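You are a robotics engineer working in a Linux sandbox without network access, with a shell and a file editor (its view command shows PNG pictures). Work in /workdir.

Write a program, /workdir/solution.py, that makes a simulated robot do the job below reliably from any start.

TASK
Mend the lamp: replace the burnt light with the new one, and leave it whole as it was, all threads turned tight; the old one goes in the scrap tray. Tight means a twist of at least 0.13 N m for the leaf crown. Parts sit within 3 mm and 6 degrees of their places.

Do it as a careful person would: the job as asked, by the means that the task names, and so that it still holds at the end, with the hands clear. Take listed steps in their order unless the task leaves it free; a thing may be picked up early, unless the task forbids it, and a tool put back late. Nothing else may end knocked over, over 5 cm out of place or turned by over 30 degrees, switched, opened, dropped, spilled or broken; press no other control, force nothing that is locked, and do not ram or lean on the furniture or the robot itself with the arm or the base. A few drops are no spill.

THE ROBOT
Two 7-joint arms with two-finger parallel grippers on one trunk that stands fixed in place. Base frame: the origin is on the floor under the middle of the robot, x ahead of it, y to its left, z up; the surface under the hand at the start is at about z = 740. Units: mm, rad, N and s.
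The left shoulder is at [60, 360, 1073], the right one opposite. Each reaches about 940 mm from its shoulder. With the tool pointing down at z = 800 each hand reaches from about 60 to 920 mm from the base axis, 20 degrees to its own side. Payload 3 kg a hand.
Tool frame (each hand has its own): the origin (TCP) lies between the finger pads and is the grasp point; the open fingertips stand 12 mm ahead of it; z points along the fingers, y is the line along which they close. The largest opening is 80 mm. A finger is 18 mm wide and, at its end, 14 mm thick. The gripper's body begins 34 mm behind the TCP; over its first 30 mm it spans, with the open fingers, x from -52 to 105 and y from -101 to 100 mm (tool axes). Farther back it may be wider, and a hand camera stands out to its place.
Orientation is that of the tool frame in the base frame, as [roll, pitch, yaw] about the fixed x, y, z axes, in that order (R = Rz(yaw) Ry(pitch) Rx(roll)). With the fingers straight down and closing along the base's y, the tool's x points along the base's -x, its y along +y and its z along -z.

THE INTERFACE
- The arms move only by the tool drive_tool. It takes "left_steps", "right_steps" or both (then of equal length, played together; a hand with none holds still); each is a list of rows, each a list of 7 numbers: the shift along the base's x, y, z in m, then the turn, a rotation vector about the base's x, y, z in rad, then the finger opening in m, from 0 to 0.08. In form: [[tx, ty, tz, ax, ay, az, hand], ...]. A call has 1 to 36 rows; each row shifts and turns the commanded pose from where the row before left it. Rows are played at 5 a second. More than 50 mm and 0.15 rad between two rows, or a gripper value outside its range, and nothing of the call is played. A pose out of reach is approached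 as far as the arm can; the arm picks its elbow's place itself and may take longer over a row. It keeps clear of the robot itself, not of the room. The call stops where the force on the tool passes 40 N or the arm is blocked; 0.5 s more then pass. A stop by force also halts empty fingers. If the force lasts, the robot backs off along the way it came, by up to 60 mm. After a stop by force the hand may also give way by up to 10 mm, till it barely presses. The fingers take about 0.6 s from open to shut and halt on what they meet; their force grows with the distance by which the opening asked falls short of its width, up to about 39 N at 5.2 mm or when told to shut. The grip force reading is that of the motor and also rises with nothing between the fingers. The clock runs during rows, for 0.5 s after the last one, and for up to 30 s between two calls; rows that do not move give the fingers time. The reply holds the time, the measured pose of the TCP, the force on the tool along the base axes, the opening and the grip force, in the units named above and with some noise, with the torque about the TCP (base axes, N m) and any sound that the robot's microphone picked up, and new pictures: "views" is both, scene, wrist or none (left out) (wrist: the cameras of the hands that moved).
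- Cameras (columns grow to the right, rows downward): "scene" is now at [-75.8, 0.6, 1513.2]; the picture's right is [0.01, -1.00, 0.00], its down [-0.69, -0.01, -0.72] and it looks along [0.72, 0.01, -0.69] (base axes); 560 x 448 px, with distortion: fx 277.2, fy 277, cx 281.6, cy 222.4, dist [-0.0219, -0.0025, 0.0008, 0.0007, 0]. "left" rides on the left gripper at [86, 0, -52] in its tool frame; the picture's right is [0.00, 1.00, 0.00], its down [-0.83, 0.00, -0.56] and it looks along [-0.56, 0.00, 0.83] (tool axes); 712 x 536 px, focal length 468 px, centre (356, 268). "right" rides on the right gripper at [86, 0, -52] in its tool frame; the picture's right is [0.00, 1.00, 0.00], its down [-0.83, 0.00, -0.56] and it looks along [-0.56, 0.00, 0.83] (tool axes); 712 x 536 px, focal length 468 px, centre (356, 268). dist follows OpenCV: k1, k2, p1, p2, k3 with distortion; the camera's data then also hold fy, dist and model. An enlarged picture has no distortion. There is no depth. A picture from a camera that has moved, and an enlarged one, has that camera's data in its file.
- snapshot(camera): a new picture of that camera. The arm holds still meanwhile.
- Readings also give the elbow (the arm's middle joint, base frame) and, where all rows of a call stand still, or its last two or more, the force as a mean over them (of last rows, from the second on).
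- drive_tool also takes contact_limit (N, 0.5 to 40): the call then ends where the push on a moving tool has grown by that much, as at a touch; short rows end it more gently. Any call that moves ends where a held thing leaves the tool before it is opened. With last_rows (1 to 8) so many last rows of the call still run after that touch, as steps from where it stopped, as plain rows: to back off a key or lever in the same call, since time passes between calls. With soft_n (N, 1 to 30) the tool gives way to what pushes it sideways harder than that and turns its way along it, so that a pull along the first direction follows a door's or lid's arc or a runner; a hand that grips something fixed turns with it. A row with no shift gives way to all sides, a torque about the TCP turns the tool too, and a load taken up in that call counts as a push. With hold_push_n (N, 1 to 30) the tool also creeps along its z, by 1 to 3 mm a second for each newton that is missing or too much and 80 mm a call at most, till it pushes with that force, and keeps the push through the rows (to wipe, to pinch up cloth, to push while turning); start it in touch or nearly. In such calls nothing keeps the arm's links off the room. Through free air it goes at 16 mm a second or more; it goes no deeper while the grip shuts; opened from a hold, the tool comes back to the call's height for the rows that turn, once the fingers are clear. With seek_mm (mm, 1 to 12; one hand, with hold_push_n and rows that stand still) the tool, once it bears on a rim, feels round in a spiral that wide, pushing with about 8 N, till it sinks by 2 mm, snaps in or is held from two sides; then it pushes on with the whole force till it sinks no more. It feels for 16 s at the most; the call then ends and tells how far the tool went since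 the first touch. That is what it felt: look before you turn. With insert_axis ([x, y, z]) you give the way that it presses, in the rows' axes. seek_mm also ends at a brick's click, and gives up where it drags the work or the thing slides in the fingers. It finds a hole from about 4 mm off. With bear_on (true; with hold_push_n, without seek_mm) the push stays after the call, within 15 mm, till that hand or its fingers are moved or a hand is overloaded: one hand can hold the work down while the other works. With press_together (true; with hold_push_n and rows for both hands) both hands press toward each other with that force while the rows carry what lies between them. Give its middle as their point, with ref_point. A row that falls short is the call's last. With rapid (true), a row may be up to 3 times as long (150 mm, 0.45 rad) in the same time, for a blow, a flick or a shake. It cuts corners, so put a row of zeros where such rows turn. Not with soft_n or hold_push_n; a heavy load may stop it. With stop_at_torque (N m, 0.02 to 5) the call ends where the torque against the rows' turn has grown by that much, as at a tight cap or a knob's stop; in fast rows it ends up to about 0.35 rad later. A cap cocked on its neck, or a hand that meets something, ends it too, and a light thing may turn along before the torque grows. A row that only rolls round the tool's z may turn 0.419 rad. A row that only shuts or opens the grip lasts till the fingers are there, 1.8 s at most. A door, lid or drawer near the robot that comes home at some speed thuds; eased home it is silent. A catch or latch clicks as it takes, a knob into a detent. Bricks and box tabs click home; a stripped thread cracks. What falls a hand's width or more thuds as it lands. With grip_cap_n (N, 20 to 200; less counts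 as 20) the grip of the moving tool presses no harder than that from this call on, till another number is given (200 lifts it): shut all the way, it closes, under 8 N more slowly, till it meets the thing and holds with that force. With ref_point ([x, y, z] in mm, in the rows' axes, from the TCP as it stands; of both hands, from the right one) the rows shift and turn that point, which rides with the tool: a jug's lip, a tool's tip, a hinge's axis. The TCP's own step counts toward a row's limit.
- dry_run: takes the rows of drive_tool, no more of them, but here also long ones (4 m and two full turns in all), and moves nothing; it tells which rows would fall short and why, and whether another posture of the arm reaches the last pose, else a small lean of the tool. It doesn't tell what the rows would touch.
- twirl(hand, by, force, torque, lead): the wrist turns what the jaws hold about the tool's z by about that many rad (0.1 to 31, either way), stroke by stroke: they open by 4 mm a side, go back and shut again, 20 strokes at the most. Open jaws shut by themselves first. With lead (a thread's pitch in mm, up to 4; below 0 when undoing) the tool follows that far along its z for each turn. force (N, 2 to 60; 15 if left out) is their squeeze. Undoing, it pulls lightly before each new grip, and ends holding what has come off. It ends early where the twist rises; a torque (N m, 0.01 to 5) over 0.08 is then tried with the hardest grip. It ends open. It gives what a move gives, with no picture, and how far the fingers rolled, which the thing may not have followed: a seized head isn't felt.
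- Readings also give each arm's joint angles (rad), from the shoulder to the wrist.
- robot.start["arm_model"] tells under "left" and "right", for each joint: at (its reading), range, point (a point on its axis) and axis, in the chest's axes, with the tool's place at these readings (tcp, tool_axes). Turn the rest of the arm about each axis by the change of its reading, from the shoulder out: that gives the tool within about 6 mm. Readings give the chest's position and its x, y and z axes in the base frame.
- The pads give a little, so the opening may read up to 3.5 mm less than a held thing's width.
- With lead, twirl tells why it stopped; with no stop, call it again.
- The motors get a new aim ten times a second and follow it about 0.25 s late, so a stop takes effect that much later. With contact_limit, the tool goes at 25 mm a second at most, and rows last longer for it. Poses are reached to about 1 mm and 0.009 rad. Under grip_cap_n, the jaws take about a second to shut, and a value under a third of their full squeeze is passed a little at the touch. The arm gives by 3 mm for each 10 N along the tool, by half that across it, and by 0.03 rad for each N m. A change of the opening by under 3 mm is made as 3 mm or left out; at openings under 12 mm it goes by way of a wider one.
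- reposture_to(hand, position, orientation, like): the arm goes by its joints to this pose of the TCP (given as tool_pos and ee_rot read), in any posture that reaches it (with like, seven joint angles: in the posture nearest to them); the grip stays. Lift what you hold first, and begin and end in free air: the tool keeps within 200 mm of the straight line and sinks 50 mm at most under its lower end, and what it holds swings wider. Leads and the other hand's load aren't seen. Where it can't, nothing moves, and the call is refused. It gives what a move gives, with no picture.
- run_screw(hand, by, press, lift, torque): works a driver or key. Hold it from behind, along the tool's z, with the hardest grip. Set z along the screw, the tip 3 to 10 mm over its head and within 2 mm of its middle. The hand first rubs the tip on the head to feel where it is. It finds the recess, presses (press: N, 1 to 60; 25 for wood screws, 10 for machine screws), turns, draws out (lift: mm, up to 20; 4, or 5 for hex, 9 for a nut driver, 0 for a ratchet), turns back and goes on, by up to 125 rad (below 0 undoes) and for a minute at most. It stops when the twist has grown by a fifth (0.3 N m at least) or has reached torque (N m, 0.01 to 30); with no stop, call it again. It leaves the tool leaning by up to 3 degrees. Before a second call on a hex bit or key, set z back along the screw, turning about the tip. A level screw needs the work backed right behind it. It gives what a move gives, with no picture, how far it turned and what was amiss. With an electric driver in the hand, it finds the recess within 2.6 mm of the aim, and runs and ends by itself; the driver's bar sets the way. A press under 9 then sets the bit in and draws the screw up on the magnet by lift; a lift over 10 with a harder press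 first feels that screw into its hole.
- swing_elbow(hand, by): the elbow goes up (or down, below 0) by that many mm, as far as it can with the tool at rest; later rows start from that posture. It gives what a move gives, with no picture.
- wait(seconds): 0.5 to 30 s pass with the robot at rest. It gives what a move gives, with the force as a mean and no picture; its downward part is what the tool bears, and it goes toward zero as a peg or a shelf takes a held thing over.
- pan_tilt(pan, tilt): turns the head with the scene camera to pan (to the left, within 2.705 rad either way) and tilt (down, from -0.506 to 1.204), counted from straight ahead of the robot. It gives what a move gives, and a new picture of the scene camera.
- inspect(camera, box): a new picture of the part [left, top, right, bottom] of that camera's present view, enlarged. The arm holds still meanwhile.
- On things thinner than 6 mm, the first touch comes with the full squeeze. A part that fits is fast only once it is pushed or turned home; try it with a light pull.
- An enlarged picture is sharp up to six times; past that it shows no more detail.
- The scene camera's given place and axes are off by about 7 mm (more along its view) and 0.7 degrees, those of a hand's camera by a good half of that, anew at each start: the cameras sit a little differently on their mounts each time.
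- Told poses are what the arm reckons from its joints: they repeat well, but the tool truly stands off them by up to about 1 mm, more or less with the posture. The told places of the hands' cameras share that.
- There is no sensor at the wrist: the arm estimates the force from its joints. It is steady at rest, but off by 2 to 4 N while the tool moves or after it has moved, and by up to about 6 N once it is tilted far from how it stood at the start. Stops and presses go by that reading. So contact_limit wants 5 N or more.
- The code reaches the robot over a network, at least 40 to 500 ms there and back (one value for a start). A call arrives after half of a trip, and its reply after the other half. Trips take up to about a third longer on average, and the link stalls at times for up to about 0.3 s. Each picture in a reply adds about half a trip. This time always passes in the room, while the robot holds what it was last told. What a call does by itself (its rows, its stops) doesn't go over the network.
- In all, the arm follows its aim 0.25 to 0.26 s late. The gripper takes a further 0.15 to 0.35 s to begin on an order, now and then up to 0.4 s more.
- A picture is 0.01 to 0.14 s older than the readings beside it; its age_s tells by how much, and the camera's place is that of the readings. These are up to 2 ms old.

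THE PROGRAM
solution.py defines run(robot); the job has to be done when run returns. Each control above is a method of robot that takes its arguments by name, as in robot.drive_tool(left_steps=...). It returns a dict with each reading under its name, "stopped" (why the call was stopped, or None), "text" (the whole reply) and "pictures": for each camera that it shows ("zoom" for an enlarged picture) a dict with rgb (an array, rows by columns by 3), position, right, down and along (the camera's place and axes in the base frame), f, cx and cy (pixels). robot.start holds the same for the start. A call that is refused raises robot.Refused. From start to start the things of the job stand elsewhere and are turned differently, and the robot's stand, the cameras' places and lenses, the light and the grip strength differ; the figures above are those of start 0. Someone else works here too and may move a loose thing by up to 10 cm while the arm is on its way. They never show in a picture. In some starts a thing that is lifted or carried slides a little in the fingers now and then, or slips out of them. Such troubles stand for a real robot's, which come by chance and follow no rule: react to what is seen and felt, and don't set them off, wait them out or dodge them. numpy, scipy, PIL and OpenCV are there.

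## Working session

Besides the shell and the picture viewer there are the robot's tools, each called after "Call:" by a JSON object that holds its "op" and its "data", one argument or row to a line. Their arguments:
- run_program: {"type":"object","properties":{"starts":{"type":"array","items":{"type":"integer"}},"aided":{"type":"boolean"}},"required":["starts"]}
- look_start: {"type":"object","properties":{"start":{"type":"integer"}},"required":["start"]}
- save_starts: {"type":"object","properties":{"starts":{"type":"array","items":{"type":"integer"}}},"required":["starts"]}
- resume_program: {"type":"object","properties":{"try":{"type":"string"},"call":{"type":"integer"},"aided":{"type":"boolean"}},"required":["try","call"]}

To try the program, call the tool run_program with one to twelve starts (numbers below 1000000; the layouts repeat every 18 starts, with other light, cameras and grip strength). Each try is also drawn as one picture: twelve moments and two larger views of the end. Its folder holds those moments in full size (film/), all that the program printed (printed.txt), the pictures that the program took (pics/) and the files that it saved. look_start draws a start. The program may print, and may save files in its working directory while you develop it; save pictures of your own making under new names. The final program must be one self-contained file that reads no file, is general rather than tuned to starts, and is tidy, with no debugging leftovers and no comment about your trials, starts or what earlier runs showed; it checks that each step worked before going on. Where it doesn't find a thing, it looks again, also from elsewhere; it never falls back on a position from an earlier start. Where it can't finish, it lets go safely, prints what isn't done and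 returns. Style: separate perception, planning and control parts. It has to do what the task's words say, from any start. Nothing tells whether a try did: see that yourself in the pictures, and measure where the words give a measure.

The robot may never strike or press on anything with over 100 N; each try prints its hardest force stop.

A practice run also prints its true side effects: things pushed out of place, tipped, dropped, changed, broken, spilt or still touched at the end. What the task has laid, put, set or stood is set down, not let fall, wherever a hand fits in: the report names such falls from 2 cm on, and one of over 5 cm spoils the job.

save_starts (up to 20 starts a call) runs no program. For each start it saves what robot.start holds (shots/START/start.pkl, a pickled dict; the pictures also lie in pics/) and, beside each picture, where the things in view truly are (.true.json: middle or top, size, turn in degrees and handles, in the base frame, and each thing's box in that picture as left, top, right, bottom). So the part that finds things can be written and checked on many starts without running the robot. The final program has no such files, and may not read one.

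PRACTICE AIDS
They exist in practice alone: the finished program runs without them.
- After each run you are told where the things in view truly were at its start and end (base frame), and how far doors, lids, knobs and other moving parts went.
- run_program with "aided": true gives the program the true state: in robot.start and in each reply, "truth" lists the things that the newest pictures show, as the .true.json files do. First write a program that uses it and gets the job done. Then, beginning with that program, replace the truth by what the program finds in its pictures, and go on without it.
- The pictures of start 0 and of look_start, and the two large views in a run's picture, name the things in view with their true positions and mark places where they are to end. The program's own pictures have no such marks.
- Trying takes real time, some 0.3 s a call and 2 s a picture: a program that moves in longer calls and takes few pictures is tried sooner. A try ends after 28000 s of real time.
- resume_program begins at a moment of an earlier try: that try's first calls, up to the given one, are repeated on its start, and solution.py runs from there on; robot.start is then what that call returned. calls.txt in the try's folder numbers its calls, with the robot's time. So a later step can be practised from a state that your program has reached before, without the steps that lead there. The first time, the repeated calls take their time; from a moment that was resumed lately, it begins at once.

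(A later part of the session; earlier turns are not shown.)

```bash
cd /workdir && cat src/p5_plan.py | head -400
```

```text
# ======================================================================================
# Planning
#
# A posture is (x, y, z, azimuth, lean). The fingers close along a level line and point down, leaning
# toward the azimuth; the hand's camera is on that side too.
# ======================================================================================

@dataclass(frozen=True)
class Hold:
    """How a part is best held, and what of it has to be centred on its way down the rod."""
    tips: float         # height of the fingertips over its underside
    lean: float
    hole: float = 0.0   # height of its closest fit over its underside


HOLDS = {CROWN: Hold(5.0, 0.0), COLLAR: Hold(5.8, 0.2, 7.0), SHADE: Hold(46.0, 0.3, 30.0), DIFFUSER: Hold(44.5, 0.6, 58.0),
         BURNT_LIGHT: Hold(2.2, 0.7, 7.0), NEW_LIGHT: Hold(2.8, 0.6, 7.0)}
CLEAR_Z = 915.0         # with the TCP this high, the fingers are above the whole lamp
FREE_Z = 1020.0         # with the TCP this high, the hand may stray from its path
LOOKING_DOWN = 0.62     # the lean at which the camera looks straight down
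STROKE = 4.6            # how far the wrist turns the crown with one grip
UPPER_ARM, FOREARM = 326.6, 392.8
CAMERA_PLACE = np.array([86.0, 0.0, -52.0])


def resting_height(part):
    return part.seat + THREAD_LENGTH * (part is CROWN)


def posture_at(place, azimuth, lean):
    return np.array([*place, azimuth, lean], float)


def moved(posture, shift):
    return posture + [*shift, 0, 0]


def at_height(posture, z):
    return moved(posture, (z - posture[2]) * UP)


def tool_pose(posture):
    return Pose(posture[:3], turn_by(posture[3] * UP) @ turn_by([0, -posture[4], 0]) * [1, -1, -1])


def tip_depth(lean):
    """How far the fingertips reach under the TCP."""
    return 12 * np.cos(lean) + 9 * abs(np.sin(lean))


@lru_cache
def hand_boxes(gap):
    """The hand, with a little to spare around its body, as rounded boxes: middles, half sizes, roundings."""
    boxes = [(0, 0, -67, 22, 103, 35, 8), (-41, 0, -63, 13, 18, 20, 3), (93, 0, -64, 20, 18, 19, 12),
             (52, 0, -84, 30, 10, 14, 8), (0, 0, -180, 50, 50, 80, 30)]
    for side in (-1, 1):
        boxes += [(0, side * (gap / 2 + 7), 3, 9, 7, 9, 1), (0, side * (gap / 2 + 17), -20, 10, 9, 14, 6)]
    boxes = np.array(boxes, float)
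    return boxes[:, :3], boxes[:, 3:6] - boxes[:, 6:], boxes[:, 6]


def hand_depth(lean):
    """How far the hand reaches under the TCP, or else the wrist, however the forearm is rolled."""
    middles, halves, roundings = hand_boxes(0)
    down = np.array([-np.sin(lean), 0, np.cos(lean)])
    return max(*(middles @ down + halves @ abs(down) + roundings), abs(down) @ (141, 0, -207) + 50)


def hand_distance(points, gap):
    """How far points (in the tool's frame) are from the hand."""
    middles, halves, roundings = hand_boxes(gap)
    beyond = abs(points[:, None] - middles) - halves
    return (np.linalg.norm(np.maximum(beyond, 0), axis=2) + np.minimum(beyond.max(2), 0) - roundings).min(1)


@lru_cache
def hand_skin(gap):
    """Points all over the hand, in the tool's frame."""
    points = []
    for middle, half, rounding in zip(*hand_boxes(gap)):
        lattice = np.array(list(itertools.product(*(np.linspace(-1, 1, int(size / 5) + 2) for size in half))))
        outward = np.trunc(lattice)
        points.append((middle + half * lattice + rounding * unit(outward))[outward.any(1)])
    return np.concatenate(points)


class Reach:
    """What postures an arm can take."""

    def __init__(self, side):
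        self.sign = 1 if side == "left" else -1
        self.shoulder = np.array([60.0, 360.0 * self.sign, 1073.0])
        self.home = posture_at((400, 500 * self.sign, 1090), 1.2 * self.sign, 0)

    def radial(self, place):
        return np.arctan2(*(place[:2] - self.shoulder[:2])[::-1])

    def distance(self, places):
        return np.linalg.norm(places[..., :2] - self.shoulder[:2], axis=-1)

    def neutral(self, place, turned, lean):
        """A posture high up, toward a place, where the upper arm stands upright and every joint can swing round."""
        azimuth = self.radial(place) + self.sign * turned
        middle = standing(self.shoulder + 530 * heading(self.radial(place)), FREE_Z).place
        return posture_at(middle + 100 * np.sin(lean) * heading(azimuth), azimuth, lean)

    def turned(self, posture):
        """How far the hand is turned outward from straight ahead."""
        return self.sign * (posture[3] - self.radial(posture))

    def wrist(self, tool):
        """Where the forearm ends, and how far the hand is rolled against it."""
        arm = (tool.at(-207) - self.shoulder) @ tool.turn
        return tool.outward(-88 * unit(arm * [1, 1, 0]) - 207 * UP), self.sign * np.arctan2(arm[1], arm[0])

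    def unwound(self, posture):
        """The same pose, with the azimuth that lies within the wrist's range."""
        middle = self.radial(posture) + 2.35 * self.sign
        return posture_at(posture[:3], middle + wrapped(posture[3] - middle), posture[4])

    def allows(self, posture, spare=0.0):
        """Whether the arm is long enough, and its wrist bends and rolls far enough."""
        tool = tool_pose(posture)
        wrist, roll = self.wrist(tool)
        turned, span = self.turned(posture), np.linalg.norm(wrist - self.shoulder)
        if not 300 < span < UPPER_ARM + FOREARM - spare:
            return False
        forearm = np.arccos(min((FOREARM ** 2 + span ** 2 - UPPER_ARM ** 2) / (2 * FOREARM * span), 1)) + 0.21
        bend = np.arccos(unit(wrist - self.shoulder) @ tool.axis) - forearm
        return bend > -0.53 + spare / 150 and abs(turned + wrapped(roll - turned) - 2.35) < 2.78 - spare / 60

    def clearance(self, posture, gap, cloud, floor=TABLE_Z):
        """The room that the hand and the wrist leave to a cloud of points and to the floor under them."""
        tool = tool_pose(posture)
        wrist, near = self.wrist(tool)[0], tool.inward(cloud)
        near = near[((near - [30, 0, -110]) ** 2).sum(1) < 210 ** 2]
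        hinge = unit(np.cross(wrist - tool.place, tool.axis))
        from_hinge = cloud - wrist - np.clip((cloud - wrist) @ hinge, -70, 70)[:, None] * hinge
        return min(hand_distance(near, gap).min(initial=50), tool.place[2] - hand_depth(posture[4]) - floor,
                   np.linalg.norm(from_hinge, axis=1).min() - 64)


class World:
    """Where everything was last seen."""

    def __init__(self):
        self.foot = self.tray = None
        self.parts = {}         # the poses of the parts that are at rest
        self.missing = {}       # about where those are that have to be looked for
        self.grid = level_grid((250, -700), (1200, 900), 8, TABLE_Z)
        self.room = np.zeros(self.grid.shape[:2])       # distance to the mat's edge or to a strange thing
        self.strangers = np.array([[2000.0, 0, TABLE_Z]])

    @property
    def rod(self):
        return standing(self.foot.place, FOOT_TOP)

    def on_rod(self, pose):
        return np.hypot(*(pose.place - self.foot.place)[:2]) < 14 and pose.tilt < 0.6

    def seated(self, part):
        """Whether a part is as far down the rod as it goes without being turned."""
        pose = self.parts.get(part)
        return pose is not None and self.on_rod(pose) and pose.place[2] < resting_height(part) + (6 if part.seat == FOOT_TOP else 3)

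    def above(self, part):
        """The parts that stand higher on the rod than this one, from the top down."""
        tops = {other: pose.at(other.height)[2] for other, pose in self.parts.items() if self.on_rod(pose)}
        return sorted((other for other in tops if tops[other] > tops.get(part, np.inf)), key=tops.get, reverse=True)

    def beside(self, part):
        """The parts of the stack that are off the rod and close to this one, the nearest first."""
        gaps = {other: np.hypot(*(pose.place - self.parts[part].place)[:2])
                for other, pose in self.parts.items() if other in STACK and not self.on_rod(pose)}
        return sorted((other for other in gaps if other is not part and gaps[other] < 140), key=gaps.get)

    def in_tray(self, part):
        if part not in self.parts:
            return False
        middle = self.tray.inward(self.parts[part].at(part.height / 2))
        return TRAY.covers(middle, -8) and middle[2] < TRAY.height

    def put(self, part, pose):
        self.parts[part] = pose
        self.missing.pop(part, None)

    def settle(self, part, pose):
        """Note a part that was let go in that pose: off the rod, it bears on the ground under it."""
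        pose = at_rest(part, pose)
        fall = pose.outward(part.skin)[:, 2].min() - self.floor(pose.at(part.height / 2), 1)[0, 0, 2]
        self.put(part, pose.shifted(-fall * UP) if abs(fall) < 10 and not self.on_rod(pose) else pose)

    def lose(self, part, near=None):
        self.missing[part] = self.parts.pop(part).at(part.height / 2) if near is None else near

    def shun(self, place):
        """Take a place on the mat for no longer bare."""
        self.room = np.minimum(self.room, np.linalg.norm((self.grid - place)[..., :2], axis=-1) + 1)

    def move_tray(self, tray):
        """Note where the tray is now; what lies in it has gone along."""
        for part in filter(self.in_tray, list(self.parts)):
            self.parts[part] = self.parts[part].shifted(tray.place - self.tray.place)
        self.tray = tray

    def cleats(self):
        return [(CLEAT, self.foot @ place) for place in CLEAT_PLACES]

    def map_table(self, bare):
        """Take all that is neither bare mat nor a known thing for something tall."""
        for block, pose, margin in ((FOOT, self.foot, 45), (TRAY, self.tray, 30)):
            bare = bare | block.covers(pose.inward(self.grid), margin)
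        bare = cv2.morphologyEx(bare.astype(np.uint8), cv2.MORPH_OPEN, np.ones((3, 3)))
        regions = cv2.connectedComponents(bare, connectivity=4)[1]
        mat = (regions == regions[FOOT.covers(self.foot.inward(self.grid))][0]).astype(np.uint8)
        mat = cv2.morphologyEx(mat, cv2.MORPH_CLOSE, np.ones((7, 7)))
        table = cv2.erode(cv2.fillConvexPoly(np.zeros_like(mat), cv2.convexHull(cv2.findNonZero(mat)), 1), np.ones((9, 9)))
        behind = self.grid[..., 0] > self.foot.place[0]
        border = (cv2.dilate(mat, np.ones((3, 3))) > mat) & ((table > 0) | behind & (abs(self.grid[..., 1] - self.foot.place[1]) < 250))
        self.room = 8 * cv2.distanceTransform(mat, cv2.DIST_L2, 5)
        self.strangers = (self.grid[border][::2] + np.arange(0, 280, 25)[:, None, None] * UP).reshape(-1, 3)

    def cloud(self):
        """Points on everything that a hand has to keep clear of."""
        points = [self.strangers] + [pose.outward(part.skin * [scale, scale, 1])
                                     for part, pose in self.parts.items() for scale in (0.5, 1)]
        if self.foot is not None:
            top = level_grid((-50, -50), (51, 51), 10, FOOT_TOP - TABLE_Z).reshape(-1, 3)
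            points += [self.foot.outward(top), self.rod.outward(ROD.skin)]
            points += [pose.outward(cleat.edges()[0][::2]) for cleat, pose in self.cleats()]
        if self.tray is not None:
            points += [self.tray.outward(TRAY.edges()[0] * scale) for scale in ([1, 1, 1], [0.9, 0.88, 1], [0.88, 0.86, 0.5])]
        return np.concatenate(points)

    def room_at(self, places):
        cells = np.clip(np.round((places - self.grid[0, 0])[..., :2] / 8), 0, np.array(self.room.shape) - 1).astype(int)
        return self.room[cells[..., 0], cells[..., 1]]

    def floor(self, middle, reach):
        """A 4 mm grid of the places around a point where a part could rest; the others have no height."""
        floor = level_grid(middle[:2] - reach, middle[:2] + reach, 4, TABLE_Z)
        grounds = [FOOT.covers(self.foot.inward(floor), 6), TRAY.covers(self.tray.inward(floor)), self.room_at(floor) > 0]
        floor[..., 2] = np.select(grounds, [FOOT_TOP, TRAY_FLOOR, TABLE_Z], np.nan)
        return floor


def path_through(postures, step=35.0):
    """Postures along straight stretches, no farther apart than a row may go."""
    path = []
    for start, end in itertools.pairwise(postures):
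        rows = int(np.ceil(max(np.linalg.norm((end - start)[:3]) / step, np.hypot(*(end - start)[3:]) / 0.13) - 0.02))
        path += list(np.linspace(start, end, rows + 1)[1:])
    return path or [postures[-1]]


def nearest_on_path(poses, place):
    """The pose on a straight path that is nearest to a place."""
    start, stretch = poses[0].place, poses[-1].place - poses[0].place
    share = np.clip((place - start) @ stretch / max(stretch @ stretch, 1e-9), 0, 1)
    return Pose(start + share * stretch, poses[round(share * (len(poses) - 1))].turn)


def routes(reach, start, goal, gap, cloud, load):
    """Free paths between two postures, the roomiest and shortest first. Load is (part, pose in hand) or None."""
    def room(posture):
        free = reach.clearance(posture, gap, cloud)
        if load is not None:
            part, pose = load[0], tool_pose(posture) @ load[1]
            points = pose.inward(cloud)
            beside, beyond = np.hypot(*points.T[:2]) - part.radius, abs(points[:, 2] - part.height / 2) - part.height / 2
            free = min(free, np.maximum(beside, beyond).min(), pose.outward(part.skin)[:, 2].min() - TABLE_Z)
        return free

    def roomy(posture, widening):
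        """The path may be as narrow as its ends only over or near them."""
        return room(posture) > min(20, *(free - 3 + widening * np.hypot(*(posture - end)[:2]) for end, free in ends))

    def approaches(end, z):
        """The ways from an end to a level: none, straight, or to where the upright hand can spin freely."""
        place = tool_pose(end).at(-100) * [1, 1, 0] + z * UP
        place += (np.clip(reach.distance(place), 460, 660) - reach.distance(place)) * heading(reach.radial(place))
        upright = posture_at(place, end[3] + reach.radial(place) - reach.radial(end), 0)
        return [[], [at_height(end, z)], [upright], [at_height(end, min(z, end[2] + 40)), upright], [at_height(end, z), upright]]

    ends = [(start, room(start)), (goal, room(goal))]
    ways = [[start, *out, *back[::-1], goal] for z in (max(start[2], goal[2]), 850, 900, 950, 1010)
            for out, back in itertools.product(approaches(start, z), approaches(goal, z))]
    ways = {np.round(path_through(way)).tobytes(): way for way in ways}
    for widening, key in itertools.product((0.2, 0.02), sorted(ways, key=len)):
        if key in ways:
            path = path_through(ways[key])
            reached = itertools.dropwhile(lambda allowed: not allowed, (reach.allows(posture, -4) for posture in path))
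            if all(reached) and all(roomy(posture, widening) for posture in path_through(ways[key], 15)):
                del ways[key]
                yield path


def opening_for(part):
    return min(80, round(2 * part.radius) + 18)


def between_pads(in_hand):
    """A part's pose in the tool's frame, once the pads have centred and squared it."""
    return Pose(in_hand.place * [1, 0, 1], turn_by(swing(in_hand.axis, unit(in_hand.axis * [1, 0, 1]))) @ in_hand.turn)


def at_rest(part, pose):
    """The pose that a part rocks into when it is let go, bearing on its lowest point."""
    skin = pose.outward(part.skin)
    axis = np.sign(pose.axis[2]) * UP if np.sin(pose.tilt) < 0.5 else unit(pose.axis * [1, 1, 0])
    return pose.turned(swing(pose.axis, axis), skin[skin[:, 2].argmin()])


def upright_lean(in_hand):
    """The lean at which a held part is upright."""
    return np.arctan2(in_hand.axis[0], -in_hand.axis[2])


def rests(part, in_hand):
    """The ways to set a held part on the table, the most upright and gentle first: (penalty, lean)."""
    for fall, quarters, short in itertools.product((0, 8), (0, 1, -1, 2), (0, 0.1, 0.2, 0.3)):
        lean = wrapped(upright_lean(in_hand) + quarters * np.pi / 2)
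        lean -= short * np.sign(lean)
        if -0.85 < lean < 1.05 and short < (0.25 if quarters else 0.35):
            pose = tool_pose(posture_at((0, 0, 0), 0, lean)) @ in_hand
            if -pose.outward(part.skin)[:, 2].min() > hand_depth(lean) + 1 - fall:
                yield 6 * abs(quarters) + 8 * short + 2 * fall, lean


def grips(reach, part, pose, cloud, misses):
    """Free postures to take a part by, with their costs, the best first.

    A fallen part is taken so as to right it, and grips like those that missed come late.
    """
    hold, radial, options = HOLDS[part], reach.radial(pose.place), []
    level = np.sin(pose.tilt) < 0.15
    lying_way = np.arctan2(pose.axis[1], pose.axis[0])
    leans = np.arange(0, 0.9, 0.1) if pose.tilt < 0.15 else np.arange(-0.8, 1.05, 0.1)
    for way, lean, higher, aside in itertools.product([radial] if level else [lying_way, lying_way + np.pi],
                                                      leans, (0, 2, 4), (0, 3, -3, 6)):
        turn = tool_pose(posture_at((0, 0, 0), way, lean)).turn
        end = pose if pose.axis @ turn[:, 2] < 0 else upside_down(part, pose)
        slant = np.arctan2(end.axis @ turn[:, 0], -end.axis @ turn[:, 2])
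        tips = hold.tips if end is pose else {COLLAR: 2.2, CROWN: 30}.get(part, hold.tips)
        back = np.copysign(aside + 4.5 * abs(np.sin(slant)), slant) * unit(np.cross(turn[:, 1], end.axis))
        place = end.at(tips + higher + tip_depth(slant)) + back
        penalty, _ = next(rests(part, Pose(place, turn).inverse() @ pose), (30, 0))
        cost = penalty + 0.4 * higher + 0.3 * abs(aside) + 2 * abs(slant - hold.lean) / (1 + 3 * (pose.tilt > 0.15))
        for spin in np.arange(-12, 12) * np.pi / 12 if level else [0]:
            posture = reach.unwound(posture_at(Pose(place).turned(spin * UP, pose.place).place, way + spin, lean))
            if abs(slant) < 1.2:
                missed = sum(np.linalg.norm((posture - miss) * [1, 1, 1, 50, 0]) < 25 for miss in misses)
                options.append((cost + 0.3 * abs(posture[3] - radial) + 10 * missed, posture))
    beside = cloud[np.hypot(*pose.inward(cloud).T[:2]) > part.radius + 0.5]
    for cost, posture in sorted(options, key=lambda option: option[0]):
        if (reach.allows(posture) and reach.clearance(posture, round(2 * part.radius), beside) > 1
                and all(reach.clearance(moved(posture, rise * UP), opening_for(part), cloud) > 1 for rise in (0, 15, 35))):
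            yield cost, posture


def hovering(grip, world):
    """The posture over a grip from which the hand comes down on it."""
    return at_height(grip, max(grip[2] + 50, (ROD_TOP + 25) * FOOT.covers(world.foot.inward(grip[:3]))))


def on_crown(reach, rod, crown, wound):
    """The posture around the crown with the tool's axis on the rod's, wound that far counterclockwise into a stroke."""
    place = standing(rod.place, crown.place[2] + HOLDS[CROWN].tips + tip_depth(0)).place
    return posture_at(place, reach.radial(place) + min(reach.sign, 0) * STROKE + wound, 0)


def screwed(posture, rod, angle, pitch=THREAD_PITCH):
    """The posture that follows the crown along its thread by an angle; counterclockwise undoes it."""
    place = Pose(posture[:3]).turned(angle * UP, rod.place).at(pitch * angle / (2 * np.pi))
    return posture_at(place, posture[3] + angle, posture[4])


def screw_path(posture, rod, angle, pitch=THREAD_PITCH):
    rows = int(abs(angle) / (0.13 if abs(posture[4]) > 1e-6 else 0.38)) + 1
    return [screwed(posture, rod, angle * (row + 1) / rows, pitch) for row in range(rows)]


def carrying(in_hand, azimuth, lean, point, place):
    """The posture that brings a point of a held part (in its own frame) to a place."""
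    return posture_at(place - (tool_pose(posture_at((0, 0, 0), azimuth, lean)) @ in_hand).outward(point), azimuth, lean)


def threading(part, in_hand, azimuth, rod, z):
    """The posture that holds a part upright on the rod's axis, with its underside at that height."""
    hole, lean = HOLDS[part].hole, 0.0 if part is CROWN else upright_lean(in_hand)
    return carrying(in_hand, azimuth, lean, hole * UP, standing(rod.place, z + hole).place)


def threading_azimuths(reach, part, in_hand, world):
    """The azimuths at which a part, held as it is, can be brought all the way down the rod."""
    cloud = world.cloud()
    azimuths = reach.radial(world.rod.place) + reach.sign * np.array([0, 0.3, 0.6, 1.0, 1.5])
    for azimuth in [on_crown(reach, world.rod, world.rod, STROKE)[3]] if part is CROWN else azimuths:
```

```bash
cd /workdir && tail -n +401 src/p5_plan.py; cat dev/wrap.py dev/drops.py
```

```text
        low, high = (threading(part, in_hand, azimuth, world.rod, z) for z in (resting_height(part), ROD_TOP + 12))
        if part is CROWN and (abs(upright_lean(in_hand)) > 0.06 or np.hypot(*(low[:2] - world.rod.place[:2])) > 4):
            return
        if (-0.3 < low[4] < 1 and reach.allows(high, -4) and reach.allows(low, -4) and low[2] - tip_depth(low[4]) > FOOT_TOP + 1
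                and reach.clearance(low, opening_for(part), cloud) > 0):
            yield azimuth


def nudges(hint):
    """The shifts at which to feel for the rod's tip: ring by ring, beginning on the side that is hinted at."""
    shifts = [radius * heading(way) for radius, ways in ((0, 2), (1.3, 6), (2.6, 9), (3.9, 13))
              for way in np.linspace(0, 2 * np.pi, ways, endpoint=False)]
    return sorted(shifts, key=lambda shift: np.linalg.norm(shift - 0.3 * hint))


def placements(reach, part, in_hand, spots, cloud):
    """Free postures that set a held part down on one of the spots, as upright and as straight ahead as can be.

    It is never laid with its top away from the arm, as no grip would right it from there.
    """
    for (_, lean), spin, spot in itertools.product(rests(part, in_hand), (0, 0.3, -0.3, 0.7, 1.4, np.pi, 2.2, 4.6), spots):
        azimuth = reach.radial(spot) + reach.sign * (spin + np.pi * (lean < -0.2))
        posture = carrying(in_hand, azimuth, lean, part.height / 2 * UP, spot)
        pose = tool_pose(posture) @ in_hand
        lowest = min(pose.outward(part.skin)[:, 2].min(), posture[2] - hand_depth(lean) - 1.1)
        posture = reach.unwound(moved(posture, (spot[2] - lowest) * UP))
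        if (pose.axis @ heading(reach.radial(spot)) < 0.4 and reach.allows(posture, 8) and reach.allows(moved(posture, 50 * UP))
                and reach.clearance(posture, opening_for(part), cloud) > 1):
            yield posture


def parking_spots(world, part, reaches, near, reserved):
    """Roomy spots on the bare mat, in easy reach of those arms and, if can be, out of the way of later work."""
    spots, room = (values[::3, ::3][world.room[::3, ::3] > 60] for values in (world.grid, world.room))
    rooms = [room - 50, np.linalg.norm(spots - world.foot.place, axis=1) - 100, np.linalg.norm(spots - world.tray.place, axis=1) - 70]
    rooms += [np.linalg.norm((spots - pose.at(other.height / 2))[:, :2], axis=1) - 45 for other, pose in world.parts.items()]
    room = np.min(rooms + [190 - abs(reach.distance(spots) - 600) for reach in reaches], 0)
    costs = np.linalg.norm((spots - near)[:, :2], axis=1) - 12 * np.minimum(room, 65)
    sites = [world.rod, world.tray, *(pose for other, pose in world.parts.items() if other not in STACK)]
    reserved = reserved + [(reaches[-1], posture_at(site.place + 16 * UP, reaches[-1].radial(site.place), 0.65)) for site in sites]
    costs += [300 * sum(reach.clearance(posture, 46, spot + part.skin[::3], floor=0) < 15 for reach, posture in reserved)
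              if free > 30 else 2000 for spot, free in zip(spots, room)]
    return spots[costs.argsort()[:12]]


def tray_spots(tray):
    shifts = disc(20, 10)
    return [tray.outward(shift) + (TRAY_FLOOR - TABLE_Z) * UP for shift in sorted(shifts, key=np.linalg.norm) if abs(shift[1]) < 15]


def backed_off(posture):
    return moved(posture, 60 * UP - 70 * heading(posture[3]))


def press_postures(holder, pull, world):
    """Postures that put one fingertip on the foot, across from a hand that holds the burnt light; the easiest first."""
    cloud, options = world.cloud(), []
    for apart, aside, side in itertools.product(np.arange(2.3, 3.5, 0.15), (0, -0.15, 0.15), (-1, 1)):
        way, outward = pull[3] - apart * holder.sign, heading(pull[3] + aside)
        place = world.rod.at(tip_depth(0.8)) + 33 * outward + side * 47 * heading(way + np.pi / 2)
        cost = wrapped(way - holder.radial(place)) ** 2 + 5 * abs(outward @ world.foot.turn).max()
        options.append((cost, holder.unwound(posture_at(place, way, 0.8))))
    for cost, press in sorted(options, key=lambda option: option[0]):
        if (holder.allows(press, 12) and holder.allows(backed_off(press), 6) and holder.clearance(moved(press, 5 * UP), 80, cloud) > 3
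                and hand_distance(tool_pose(pull).inward(tool_pose(press).outward(hand_skin(80))), 28).min() > 10):
            yield cost, press


def pull_postures(puller, holder, world):
    """Pairs of postures, the easiest first: one hand around the burnt light, and the other holding the foot down."""
    rod, cloud, options = world.rod, world.cloud(), []
    for turn, lean in itertools.product(np.arange(-2.2, 0.1, 0.1), (0.72, 0.8)):
        way = puller.radial(rod.place) + turn * puller.sign
        pull = puller.unwound(posture_at(rod.at(HOLDS[BURNT_LIGHT].tips + tip_depth(lean)) - 3 * heading(way), way, lean))
        if (puller.allows(pull, 12) and puller.allows(hovering(pull, world), 12)
                and puller.clearance(pull, opening_for(BURNT_LIGHT), cloud) > 1):
            options += [(cost + turn ** 2 + 3 * lean, pull, press) for cost, press in itertools.islice(press_postures(holder, pull, world), 1)]
    return [option[1:] for option in sorted(options, key=lambda option: option[0])]


def lookouts(reach, place, height, aside, cloud):
    """Free postures from which the camera, at that height over a place or higher, has it well in view."""
    azimuth = reach.radial(place)
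    for higher, back in itertools.product((0, 40, 80), (0.2, 0.35, 0.5)):
        camera = place + (height + higher) * (UP - back * heading(azimuth) + aside * heading(azimuth + np.pi / 2))
        posture = carrying(Pose(np.zeros(3)), reach.radial(camera), LOOKING_DOWN + back - 0.2, CAMERA_PLACE, camera)
        if reach.allows(posture, 4) and reach.clearance(posture, 80, cloud) > 18:
            yield posture


def search_places(world, near):
    """Places to look at in turn: the likeliest one, then the whole mat from there outward."""
    places = world.grid[::20, ::30][world.room[::20, ::30] > 0]
    return [standing(near, TABLE_Z).place, *places[np.linalg.norm((places - near)[:, :2], axis=1).argsort()]]


def calibration_postures(reach, place):
    """Postures, well above everything, that show the mat around a place from many sides."""
    azimuth = reach.radial(place)
    middle = standing(place - 110 * heading(azimuth), 1000).place
    return ([posture_at(middle, azimuth + reach.sign * turn, 0) for turn in (np.pi, np.pi / 2, 0)]
            + [posture_at(middle + aside * heading(azimuth + reach.sign * np.pi / 2) - 20 * UP, azimuth + 0.1 * reach.sign, LOOKING_DOWN)
               for aside in (110, -110)])


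# ---- development logging (not part of the final file) ----
import pickle as _pickle, time as _time, inspect as _inspect, traceback as _tb, builtins as _bi
_LOG=[]; _F=open('log.txt','w'); _TR={}; _JOB=[]
def _w(*a): _bi.print(*a,file=_F,flush=True)
_SAID=[]
def print(*a):
    _w('PRINT',*a); _SAID.append(a)
    if _SAID.count(a)<3: _bi.print(f"{_JOB[0].link.readings['clock']:.0f}",*[str(x).replace('setback: the ','')[:50] for x in a],end='; ')
_SKIP=('tool_pos','ee_rot','wrist_force','moment','finger_gap','grip_force','joint angles','elbow','chest','head pan','clock','joints allow','mean force')
def _stack():
    out=[]; f=_inspect.currentframe()
    while f:
        n=f.f_code.co_name
        if n[0] not in '_<' and n not in('run','insist','drive','first','call','inner','picture') and f.f_globals is globals(): out.append(n)
        f=f.f_back
    return out[::-1]
_N=[0]; _call=Link.call
def _logged(self,control,**kw):
    r=_call(self,control,**kw); _N[0]+=1; st=_stack()
    for t in r.get('truth') or []:
        if 'centre' in t: _TR[t['name']]=t
    side=kw.get('hand') or kw.get('camera') or ('left' if 'left_steps' in kw else 'right' if 'right_steps' in kw else 'scene')
    if control=='dry_run':
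        if 'fall short' in r['text']: _w('   DRY',side,r['text'][:260].replace('\n',' '))
    elif control in('snapshot','pan_tilt'):
        pic=dict(r['pictures'][side]); pic['rgb']=cv2.imencode('.png',pic['rgb'])[1]
        a=[a for a in (_JOB[0].worker,_JOB[0].helper) if a.side==side or side=='scene'][0]; P=lambda p:None if p is None else (p.place,p.turn); W=_JOB[0].world
        _LOG.append(dict(tag=' '.join(st),side=side,pic=pic,p=a.tool.place,R=a.tool.turn,gap=a.gap,truth=r.get('truth'),mount=a.mount,balance=a.balance,
            load=a.load and (a.load[0].name,P(a.load[1])),parts={k.name:P(v) for k,v in W.parts.items()},foot=P(W.foot),tray=P(W.tray),call=_N[0]))
        _w(f'#{_N[0]} PIC {len(_LOG)-1}','>'.join(st))
    else:
        a=[a for a in (_JOB[0].worker,_JOB[0].helper) if a.side==side][0]; S=side; R=a.tool.turn
        extra=[l[:100+100*('reach' in l)] for l in r['text'].split('\n') if not any(k in l.split(':')[0] for k in _SKIP)]
        rows=np.array(kw.get(S+'_steps',[[0]*7])); miss=a.tool.place-a.aim.place-rows[:,:3].sum(0)*1000
        _w(f"#{_N[0]} {r['clock']:.0f} {S[0]} {'>'.join([s for s in st if s not in('move','follow')][-2:])}",np.round(a.tool.place,1).tolist(),round(np.arctan2(R[0,1],-R[1,1]),2),round(np.arctan2(R[2,0],-R[2,2]),3),
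           'e',np.round(miss,1).tolist(),'F',r[S+'_wrist_force'],'Mz',r[S+'_moment'][2],'g',r[S+'_finger_gap'],' | '.join(extra).replace('the force on the tool changed by as much as was asked','TOUCH')[:300],'Q',r[S+'_joint angles'],r[S+'_elbow'])
    return r
Link.call=_logged
def _fmt(shape,p):
    if not p: return 'None'
    s=f"{np.round(p.place,1).tolist()} tilt {np.degrees(p.tilt):.1f}"; t=_TR.get({'lamp foot':'marble lamp foot'}.get(shape.name,shape.name))
    if t: s+=f"  ERR {np.round(p.at(shape.height/2)-t['centre'],1).tolist()[:2]} z {t['foot_top_z'][0]} tilt {t['tilt']}"
    return s
def _spy(name,shape=None):
    f=globals()[name]
    def inner(*a,**k):
        t0=_time.process_time(); _AG.clear(); r=f(*a,**k); s=shape or a[0]
        _w('     SEE',name,s.name,_fmt(s,r),'ag',_AG[-1:],f'{_time.process_time()-t0:.1f}s'); return r
    globals()[name]=inner
_AG=[]; _lr=looks_right
def looks_right(part,fit,views): _AG.append(round(float(fit.agreement),2)); return _lr(part,fit,views)
for _n in('find_again','find_on_rod','pose_in_hand','find_part'): _spy(_n)
_spy('sight_foot',FOOT); _spy('find_foot',FOOT); _spy('find_tray',TRAY)
_routes=routes; _NR=[0]
def routes(reach,start,goal,gap,cloud,load):
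    yield from _routes(reach,start,goal,gap,cloud,load)
    _NR[0]+=1; _pickle.dump((reach.sign,start,goal,gap,cloud,load and (load[0].name,load[1].place,load[1].turn)),open(f'noway{_NR[0]}.pkl','wb'))
_init=Job.__init__
def _i(self,robot): _JOB[:]=[self]; _init(self,robot)
Job.__init__=_i
_run=run
def run(robot):
    try: _run(robot)
    except Exception: _w(_tb.format_exc()); _bi.print(_tb.format_exc()[-100:])
    finally: _pickle.dump(_LOG,open('log.pkl','wb'))


# ---- development only: let go of parts on purpose, to practise the recovery ----
_follow=Arm.follow; _D={}
def _dropping(self,path):
    if not _D:
        _D['rng']=np.random.default_rng(int(self.first_picture['rgb'].sum())); _D['at']=set(_D['rng'].choice(12,2,replace=False)); _D['n']=0
    if self.load is not None and len(path)>4:
        _D['n']+=1
        if _D['n']-1 in _D['at']:
            k=int(_D['rng'].integers(1,len(path))); load,self.load=self.load,None
            rows=self.rows([tool_pose(p) for p in path[:k+3]][:34])[self.side+'_steps']
            for r in rows[-3:]: r[6]=(2*load[0].radius+6)/1000
            self.link.call('drive_tool',**{self.side+'_steps':rows+[[0]*6+[rows[-1][6]]]*2}); self.aim=self.tool
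            self.link.call('drive_tool',**{self.side+'_steps':[[0]*7]})
            self.lost=(load[0],self.tool.place)
            raise Setback(f'the DROP {load[0].name} {self.tool.place.round().tolist()}')
    return _follow(self,path)
Arm.follow=_dropping
```

```bash
cd /workdir && head -290 src/p7_job.py
```

```text
class Job:
    """The job, in steps that can each be tried again from wherever a setback left off."""

    def __init__(self, robot):
        self.link, self.world = Link(robot), World()
        self.worker, self.helper = (Arm(self.link, side) for side in ("left", "right"))
        self.fast = {BURNT_LIGHT, CROWN}        # the parts that can't just be lifted off
        self.fallen = set()                     # the parts that fell, and haven't been taken up since
        self.reserved = []                      # postures that no part may be parked in the way of
        self.pulls = itertools.count()          # each pull on the burnt light is tried from another side

    def steps(self):
        return [("look the table over", self.survey),
                *((f"take off the {part.name}", partial(self.take_off, part)) for part in STACK[::-1]),
                ("put the burnt light in the scrap tray", self.scrap),
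                ("fit the new light", self.fit_light),
                *((f"put on the {part.name}", partial(self.put_on, part)) for part in STACK[:-1]),
                ("screw the leaf crown tight", self.screw_on),
                ("see that the burnt light is still in the tray", self.scrap)]

    def insist(self, step, tries=10):
        """Try a step till it works."""
        for tried in range(1, tries + 1):
            try:
                if tried > 1:
                    self.recover()
                for part in list(self.world.missing):
                    self.locate(part)
                return step()
            except Setback as setback:
                print(f"setback: {setback}")
                if tried == tries:
                    raise

    def recover(self):
        """Note what was lost, let go of what is fast, and take the empty hands up out of harm's way."""
        for arm in (self.helper, self.worker):
            if arm.lost is not None:
                self.world.lose(*arm.lost)
                self.fallen.add(arm.lost[0])
                arm.lost = None
            if any(map(arm.holds, self.fast)):
                self.release(arm)
            if arm.load is None and arm.tool.place[2] < CLEAR_Z - 5:
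                arm.set_opening(max(arm.opening, min(arm.gap + 30, 80)))
                with suppress(Setback):
                    arm.feel(CLEAR_Z, 5, 2 * TOUCH)

    def withdraw(self):
        """Set down what is still held, and take both hands away."""
        for arm in sorted((self.worker, self.helper), key=lambda arm: arm.tool.place[2]):
            for action in (self.park, self.let_go, self.go_home):
                with suppress(Setback):
                    self.recover()
                with suppress(Setback):
                    action(arm)

    # ---------------------------------------------------------------- getting about and looking

    def other(self, arm):
        return self.helper if arm is self.worker else self.worker

    def nearest_arms(self, place):
        return sorted((self.worker, self.helper), key=lambda arm: arm.reach.distance(place))

    def way_to(self, arm, goal, *onward):
        """A free path to a posture, and straight on through more, that the arm can follow; None if there is none."""
        other = self.other(arm)
        cloud = np.concatenate([self.world.cloud(), other.tool.outward(hand_skin(other.gap))])
        paths = itertools.islice(routes(arm.reach, arm.posture, goal, arm.gap, cloud, arm.load), 20)
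        return next(filter(arm.can_follow, (path + (path_through([goal, *onward], 15) if onward else []) for path in paths)), None)

    def travel(self, arm, goal):
        """Go to a posture by a free way, untwisting the arm if its joints hinder it."""
        path = self.way_to(arm, goal)
        if path is not None:
            arm.follow(path)
        if path is None or arm.twisted:
            self.untwist(arm)
            path = self.way_to(arm, goal)
            if path is None:
                raise NoWay(f"the {arm.side} hand finds no free way")
            arm.follow(path)

    def untwist(self, arm):
        goals = [arm.reach.neutral(arm.posture, arm.reach.turned(arm.posture), lean) for lean in (LOOKING_DOWN, 0)]
        path = next(filter(None, (self.way_to(arm, goal) for goal in goals)), None)
        if path is None:
            arm.feel(max(FREE_Z, arm.posture[2]), 5, 2 * TOUCH)
        else:
            arm.follow(path)
        arm.untwist()

    def go_home(self, arm):
        if np.linalg.norm(arm.posture - arm.reach.home) > 10:
            self.travel(arm, arm.reach.home)

    def engage(self, arm):
        """Give an arm the table to itself, and have its camera calibrated."""
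        self.go_home(self.other(arm))
        if arm.mount is None:
            self.calibrate(arm, arm.reach.shoulder + 680 * heading(arm.reach.radial(self.world.foot.place)))

    def calibrate(self, arm, place):
        """Calibrate a hand's camera over the mat around a place; the views that this took."""
        pictures = [arm.first_picture]
        for posture in calibration_postures(arm.reach, place):
            self.travel(arm, posture)
            pictures.append(arm.picture())
        arm.balance = white_balance(pictures)
        arm.mount = first([calibrate_mount(pictures, arm.tool, arm.balance)], f"the {arm.side} camera couldn't be calibrated")
        return [View(picture, arm.mount, arm.balance) for picture in pictures]

    def look(self, arm):
        view = View(arm.picture(), arm.mount, arm.balance)
        view.known = self.world.parts | ({} if arm.load is None else {arm.load[0]: arm.held_pose})
        return view

    def look_in_hand(self, arm, resting=False):
        """See how the held part sits in the fingers now; the view that showed it."""
        part, view = arm.load[0], self.look(arm)
        pose = pose_in_hand(part, arm.held_pose, arm.tool, view, resting)
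        if pose is not None:
            arm.load, view.known[part] = (part, arm.tool.inverse() @ pose), pose
        return view

    def views_of(self, place, height, asides=(0.0,)):
        """Views of a place from above, by the first arm that gets there; none if neither does."""
        busy = [arm for arm in (self.worker, self.helper) if arm.load is not None]
        for arm in busy or (self.worker, self.helper):
            views = []
            for aside in asides:
                for posture in itertools.islice(lookouts(arm.reach, place, height, aside, self.world.cloud()), 1):
                    self.engage(arm)
                    with suppress(NoWay):
                        self.travel(arm, posture)
                        views.append(self.look(arm))
            if views:
                return views
        return []

    def look_at_lamp(self, part):
        """Note just where the rod stands; the pose of the part if it sits on it, else None."""
        view = first(self.views_of(self.world.rod.at(50), 180, [0.3 * self.worker.reach.sign]), "no hand gets over the lamp")
        self.world.foot = first([sight_foot(self.world.foot, view)], "the lamp's foot isn't in its place")
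        return find_on_rod(part, self.world.rod, view)

    def seek(self, part, place):
        """The pose of a part if a wide look around a place shows it and two close ones bear that out, else None."""
        world = self.world
        find = partial(find_part, part, others=[*world.parts.items(), *world.cleats(), (ROD, world.rod)],
                       grounds=[(FOOT, world.foot), (TRAY, world.tray)])
        views = self.views_of(place, 320)
        pose = find(views, world.floor(place, 260), least=0.4) if views else None
        if pose is None:
            return None
        place = standing(pose.at(part.height / 2), TABLE_Z).place
        views = self.views_of(place, 190, [-0.35, 0.35])
        least = 0.47 if world.room_at(place) > 30 else 0.66     # what borders the mat may pass for a part
        return find(views, world.floor(place, 45), least=least) if views else None

    def locate(self, part):
        """Find a missing part: on the rod, around where it was lost, or anywhere on the mat."""
        near, pose = self.world.missing[part], None
        if near[2] > FOOT_TOP and FOOT.covers(self.world.foot.inward(near), 20):
            pose = self.look_at_lamp(part)
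        if pose is None:
            pose = first((self.seek(part, place) for place in search_places(self.world, near)), f"the {part.name} isn't to be seen")
        self.world.put(part, pose)

    def locate_tray(self):
        """Note where the tray is now; the views that showed it."""
        for place in search_places(self.world, self.world.tray.place):
            views = self.views_of(place, 280)
            for tray in filter(None, map(find_tray, views)):
                self.world.move_tray(tray)
                return views
        raise Setback("the scrap tray isn't to be seen")

    def scene_views(self):
        """Views from the head: ahead, and then to the sides and farther off."""
        for pan, tilt in ((0.0, 0.8), (0.5, 0.8), (-0.5, 0.8), (0.0, 0.5)):
            picture = self.link.call("pan_tilt", pan=pan, tilt=tilt)["pictures"]["scene"]
            yield View(picture, balance=white_balance([picture]))

    # ---------------------------------------------------------------- taking and leaving parts

    def close_in(self, arm, part, grip):
        """Bring the open hand around a part, seeing on the way that it is still there."""
        self.engage(arm)
        arm.set_opening(opening_for(part))
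        self.travel(arm, hovering(grip, self.world))
        before = self.world.parts[part]
        shift = (self.confirm(part, [self.look(arm)]).place - before.place) * [1, 1, 0] * (not self.world.seated(part))
        if np.linalg.norm(shift) > 4:
            raise Setback(f"the {part.name} has moved")
        grip = moved(grip, shift)
        arm.move(hovering(grip, self.world))
        if arm.feel(grip[2], 5):
            self.world.lose(part)
            raise Setback(f"the hand met something on its way to the {part.name}")
        arm.centre(grip)

    def confirm(self, part, views):
        """See that a part is about where it was thought to be; its pose."""
        pose = find_again(part, self.world.parts[part], views)
        if pose is None:
            self.world.lose(part)
            raise Setback(f"the {part.name} isn't where it was")
        self.world.put(part, pose)
        return pose

    def grasp(self, arm, part):
        in_hand = arm.tool.inverse() @ self.world.parts[part]
        arm.set_opening(0)
        if not 0.7 < arm.gap / (2 * part.radius) < 1.1:
            self.world.lose(part)
            raise Setback(f"the fingers didn't shut on the {part.name}")
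        del self.world.parts[part]
        self.fallen.discard(part)
        arm.load = part, between_pads(in_hand)

    def best_grip(self, part, arms):
        """The arm and the posture to take a part by, preferring the earlier arms; None twice if there is no way."""
        cloud, pose = self.world.cloud(), self.world.parts[part]
        options = [(cost + 8 * rank, rank, arm, grip) for rank, arm in enumerate(arms)
                   for cost, grip in itertools.islice(grips(arm.reach, part, pose, cloud, arm.misses), 1)]
        return min(options)[2:] if options else (None, None)

    def can_take(self, part):
        return self.best_grip(part, (self.worker, self.helper))[0] is not None

    def needs_retaking(self, part):
        """Whether a part fell to where it is, and can be taken up and set down properly."""
        return part in self.fallen and self.can_take(part)

    def pick(self, part, arms):
        """Have the part in the hand of the first of these arms that can take it, not yet lifted; that arm."""
        for arm in (self.worker, self.helper):
            if arm.holds(part):
                return arm
            self.park(arm, self.worker)
        for other in self.world.above(part):
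            self.take_off(other)
        if part in self.fast:
            self.unscrew() if part is CROWN else self.pull_light()
            return self.worker
        arm, grip = self.best_grip(part, arms)
        if arm is None:
            for other in filter(self.can_take, self.world.beside(part)):
                self.take_off(other)
            self.world.lose(part)
            raise Setback(f"no hand gets at the {part.name}")
        arm.misses.append(grip)
        self.close_in(arm, part, grip)
        self.grasp(arm, part)
        arm.misses.clear()
        self.look_in_hand(arm, resting=True)
        return arm

    def unscrew(self):
        """Turn the crown stroke by stroke, till it comes up."""
        arm, world = self.worker, self.world
        self.close_in(arm, CROWN, on_crown(arm.reach, world.rod, world.parts[CROWN], 0))
        for _ in range(12):
            self.grasp(arm, CROWN)
            arm.screw(world.rod, STROKE)
            if arm.tug():
                self.fast.remove(CROWN)
                return
            self.release(arm)
            arm.screw(world.rod, -STROKE)
        raise Setback("the leaf crown doesn't come off")

    def pull_light(self):
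        """Pull the burnt light out of its seat while the other hand holds the foot down."""
        worker, helper = self.worker, self.helper
        pairs = itertools.cycle(pull_postures(worker.reach, helper.reach, self.world))
        pull, _ = first(itertools.islice(pairs, next(self.pulls), None), "the hands don't both get at the lamp")
        self.close_in(worker, BURNT_LIGHT, pull)
        self.grasp(worker, BURNT_LIGHT)
        try:
            ways = (self.way_to(helper, backed_off(press), moved(press, 8 * UP)) for _, press in press_postures(helper.reach, pull, self.world))
            helper.follow(first(ways, "the helping hand doesn't get at the foot"))
            if not helper.feel(helper.posture[2] - 16):
                raise Setback("the helping hand didn't meet the foot")
            with suppress(Setback):     # the jolt of the light coming free may stop an arm
                helper.bear_down(HOLD_DOWN)
```

```bash
cd /workdir && tail -n +291 src/p7_job.py
```

```text
                worker.strain(1.5, HARDEST_PUSH, until="pop")
            if not (worker.tug() or self.link.last_heard("pop")):
                raise Setback("the burnt light didn't come out")
            self.fast.remove(BURNT_LIGHT)
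        finally:
            if BURNT_LIGHT in self.fast and worker.load is not None:
                worker.move(pull, 3)
                self.release(worker)
            if helper.tool.place[2] < FOOT_TOP + 35:
                with suppress(Setback):
                    helper.rise_off()
                helper.move(backed_off(helper.posture))
            self.go_home(helper)

    def lift(self, arm):
        """Raise the held part clear of what it stands on or in."""
        self.engage(arm)
        part, world, pose = arm.load[0], self.world, arm.held_pose
        if not world.on_rod(pose):
            lowest = pose.outward(part.skin)[:, 2].min()
            arm.move(moved(arm.posture, max(TABLE_Z + 45 - lowest, 0) * UP), 8)
        elif pose.place[2] < ROD_TOP + 8:
            low, high = (threading(*arm.load, arm.posture[3], world.rod, z)
                         for z in (pose.place[2] + max(part.radius * np.sin(pose.tilt), 1), ROD_TOP + 13))
            arm.move(low, 3)
            stuck = arm.feel(high[2], 5, 1.5 * TOUCH)
            view = self.look_in_hand(arm)
            dragged = part is SHADE and world.seated(DIFFUSER) and not light_is_covered(world.rod, view)
            if stuck or dragged or sight_foot(world.foot, view) is None:
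                arm.feel(low[2] - 1, 4)
                self.release(arm)
                arm.feel(CLEAR_Z, 5, 2 * TOUCH)
                for each in (DIFFUSER, SHADE) if dragged else (part,):
                    world.put(each, self.look_at_lamp(each) or standing(world.rod.place, resting_height(each)))
                self.fast |= {part} & {BURNT_LIGHT, CROWN}
                raise Setback(f"the {part.name} took something along")

    def carry(self, arm, spots):
        """Bring the held part over one of the spots; the view from there."""
        self.lift(arm)
        self.travel(arm, moved(self.placement(arm, spots), 40 * UP))
        return self.look_in_hand(arm)

    def placement(self, arm, spots):
        return first(placements(arm.reach, *arm.load, spots, self.world.cloud()),
                     f"there is no room to set the {arm.load[0].name} down")

    def set_down(self, arm, spots):
        """Lower the held part till it bears on a spot, let go and see that it stays."""
        part, posture = arm.load[0], self.placement(arm, spots)
        self.travel(arm, moved(posture, 14 * UP))
        if not arm.feel(posture[2] - 13) or arm.tool.place[2] > posture[2] + 10:
            self.world.shun(arm.held_pose.place)
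            raise Setback(f"the {part.name} didn't come to rest where it should")
        self.release(arm)
        arm.move(hovering(arm.posture, self.world), 8)
        self.confirm(part, [self.look(arm)])

    def release(self, arm):
        part = arm.load[0]
        arm.ease()
        self.world.settle(part, arm.held_pose)
        arm.load = None
        arm.set_opening(opening_for(part))

    def let_go(self, arm):
        """Set what an arm holds on whatever is under it."""
        if arm.load is not None:
            arm.feel(TABLE_Z + hand_depth(arm.posture[4]), 4)
            self.release(arm)

    def park(self, arm, *takers):
        """Set what an arm holds on the mat, in reach of the arms that are to take it."""
        if arm.load is not None:
            reaches = [taker.reach for taker in (arm, *takers)]
            spots = parking_spots(self.world, arm.load[0], reaches, arm.tool.place, self.reserved)
            self.carry(arm, spots)
            self.set_down(arm, spots)

    def fetch(self, part):
        """Have the worker hold a part so that it can go down the rod, gripping anew as needed; the azimuth for that."""
        for _ in range(4):
            arm = self.pick(part, (self.worker, self.helper))
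            if arm is self.worker:
                for azimuth in threading_azimuths(arm.reach, *arm.load, self.world):
                    return azimuth
            self.park(arm, self.worker)
        raise Setback(f"the {part.name} can't be held the right way up")

    def thread(self, part):
        """Bring a part down the rod till it rests on what is under it, and keep hold of it."""
        arm, world, azimuth, foot = self.worker, self.world, self.fetch(part), None
        if world.on_rod(arm.held_pose) and arm.held_pose.tilt < 0.1:
            azimuth = arm.posture[3]
        else:
            self.lift(arm)
            self.travel(arm, threading(*arm.load, azimuth, world.rod, ROD_TOP + 14))
            foot = sight_foot(world.foot, self.look_in_hand(arm))
            if foot is None:
                self.look_at_lamp(part)
                self.travel(arm, threading(*arm.load, azimuth, world.rod, ROD_TOP + 14))
        height = min(arm.held_pose.place[2] + 3, ROD_TOP + 6)
        for nudge in nudges((foot or world.foot).place - world.foot.place):
            first(threading_azimuths(arm.reach, *arm.load, world), f"the {part.name} has slid too far in the fingers")
            posture = moved(threading(*arm.load, azimuth, world.rod, height), nudge)
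            arm.move(posture, 3)
            arm.feel(posture[2] - height + resting_height(part) - 6, 3)
            if arm.held_pose.place[2] > resting_height(part) + 2.5:
                self.look_in_hand(arm)
            if arm.held_pose.place[2] <= resting_height(part) + 2.5:
                return
            height = arm.held_pose.place[2] + 3
            arm.move(at_height(arm.posture, arm.tool.place[2] + 3), 3)
        self.park(arm)
        self.look_at_lamp(part)
        raise Setback(f"the {part.name} doesn't go down the rod")

    def check_seat(self, part):
        """Take the open hand off a part on the rod, and see that it sits where it belongs."""
        self.worker.feel(CLEAR_Z, 5, 2 * TOUCH)
        self.world.lose(part)
        self.world.put(part, first([self.look_at_lamp(part)], f"the {part.name} isn't on the rod"))
        if not self.world.seated(part):
            raise Setback(f"the {part.name} sits too high")

    # ---------------------------------------------------------------- the steps

    def survey(self):
        world = self.world
        for arm in (self.helper, self.worker):
            self.go_home(arm)
        scenes, views = itertools.tee(self.scene_views())
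        spot = first(map(spot_lamp, views), "the lamp isn't to be seen")
        views = self.calibrate(self.nearest_arms(spot)[0], spot)
        foot = first([find_foot(spot, views[-2:])], "the lamp's foot isn't to be seen")
        self.worker, self.helper = self.nearest_arms(foot.place)
        views = [next(scenes), *(view.above_fingers() for view in views)]
        world.tray = first(map(find_tray, itertools.chain(views[::-1], scenes)), "the scrap tray isn't to be seen")
        world.foot = foot
        world.map_table(np.any([bare_mat(view, world.grid) for view in views], 0))
        world.parts = {BURNT_LIGHT: world.rod}
        pair = first(pull_postures(self.worker.reach, self.helper.reach, world), "the hands don't both get at the lamp")
        self.reserved = list(zip((self.worker.reach, self.helper.reach), pair))
        world.parts |= {part: standing(foot.place, part.seat) for part in STACK}
        world.missing[NEW_LIGHT] = foot.place + 60 * unit(world.tray.place - foot.place)

    def take_off(self, part):
        self.park(self.pick(part, (self.worker, self.helper)), self.worker)

    def scrap(self):
        """Have the burnt light lie in the tray, and see that it does."""
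        world, arms = self.world, (self.worker, self.helper)
        if not world.in_tray(BURNT_LIGHT) or self.needs_retaking(BURNT_LIGHT):
            arm = self.pick(BURNT_LIGHT, arms)
            self.lift(arm)
            if next(placements(arm.reach, *arm.load, tray_spots(world.tray), world.cloud()), None) is None:
                self.park(arm, *arms)
                arm = self.pick(BURNT_LIGHT, self.nearest_arms(world.tray.place))
            if fit_block(TRAY, [world.tray], 8, [self.carry(arm, tray_spots(world.tray))]) is None:
                self.locate_tray()
                self.carry(arm, tray_spots(world.tray))
            self.set_down(arm, tray_spots(world.tray))
        self.confirm(BURNT_LIGHT, self.locate_tray())
        if not world.in_tray(BURNT_LIGHT):
            raise Setback("the burnt light isn't in the tray")

    def fit_light(self):
        if not self.link.last_heard("snap"):
            self.thread(NEW_LIGHT)
            self.worker.strain(-1.5, HARDEST_PUSH, until="snap")
        if self.worker.holds(NEW_LIGHT):
            self.release(self.worker)
        self.check_seat(NEW_LIGHT)
        if not self.link.last_heard("snap"):
            raise Setback("the new light didn't snap in")

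    def put_on(self, part):
        if not self.world.seated(part) or self.needs_retaking(part):
            self.thread(part)
            self.release(self.worker)
            self.check_seat(part)

    def screw_on(self):
        """Start the crown on its thread with the grip that brought it, then turn it on till it is tight twice in a row."""
        arm, world = self.worker, self.world
        if CROWN in self.fast or world.seated(CROWN):
            self.close_in(arm, CROWN, on_crown(arm.reach, world.rod, world.parts[CROWN], STROKE))
        else:
            self.thread(CROWN)
        self.fast.add(CROWN)
        if arm.holds(CROWN):
            arm.screw(world.rod, -STROKE)
            self.release(arm)
        stops = []
        while stops[-2:] != [True, True]:
            if len(stops) == 14:
                self.fast.remove(CROWN)
                world.lose(CROWN)
                raise Setback("the leaf crown doesn't get tight")
            start = on_crown(arm.reach, world.rod, world.parts[CROWN], STROKE - 0.4)
            arm.move(posture_at((*start[:2], max(arm.tool.place[2], start[2] - THREAD_LENGTH)), arm.posture[3], 0))
            arm.screw(world.rod, start[3] - arm.posture[3])
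            stops.append(arm.tighten())
        self.check_seat(CROWN)
        if stops.count(False) < 5 and world.parts[CROWN].place[2] > CROWN.seat + 2.5:
            self.unscrew()
            raise Setback("the leaf crown didn't run down its thread")


def run(robot):
    job = Job(robot)
    steps = job.steps()
    try:
        while steps:
            job.insist(steps[0][1])
            steps.pop(0)
    except Setback:
        print("not done:", "; ".join(name for name, _ in steps))
    else:
        print("done: the lamp is mended")
    finally:
        job.withdraw()
```

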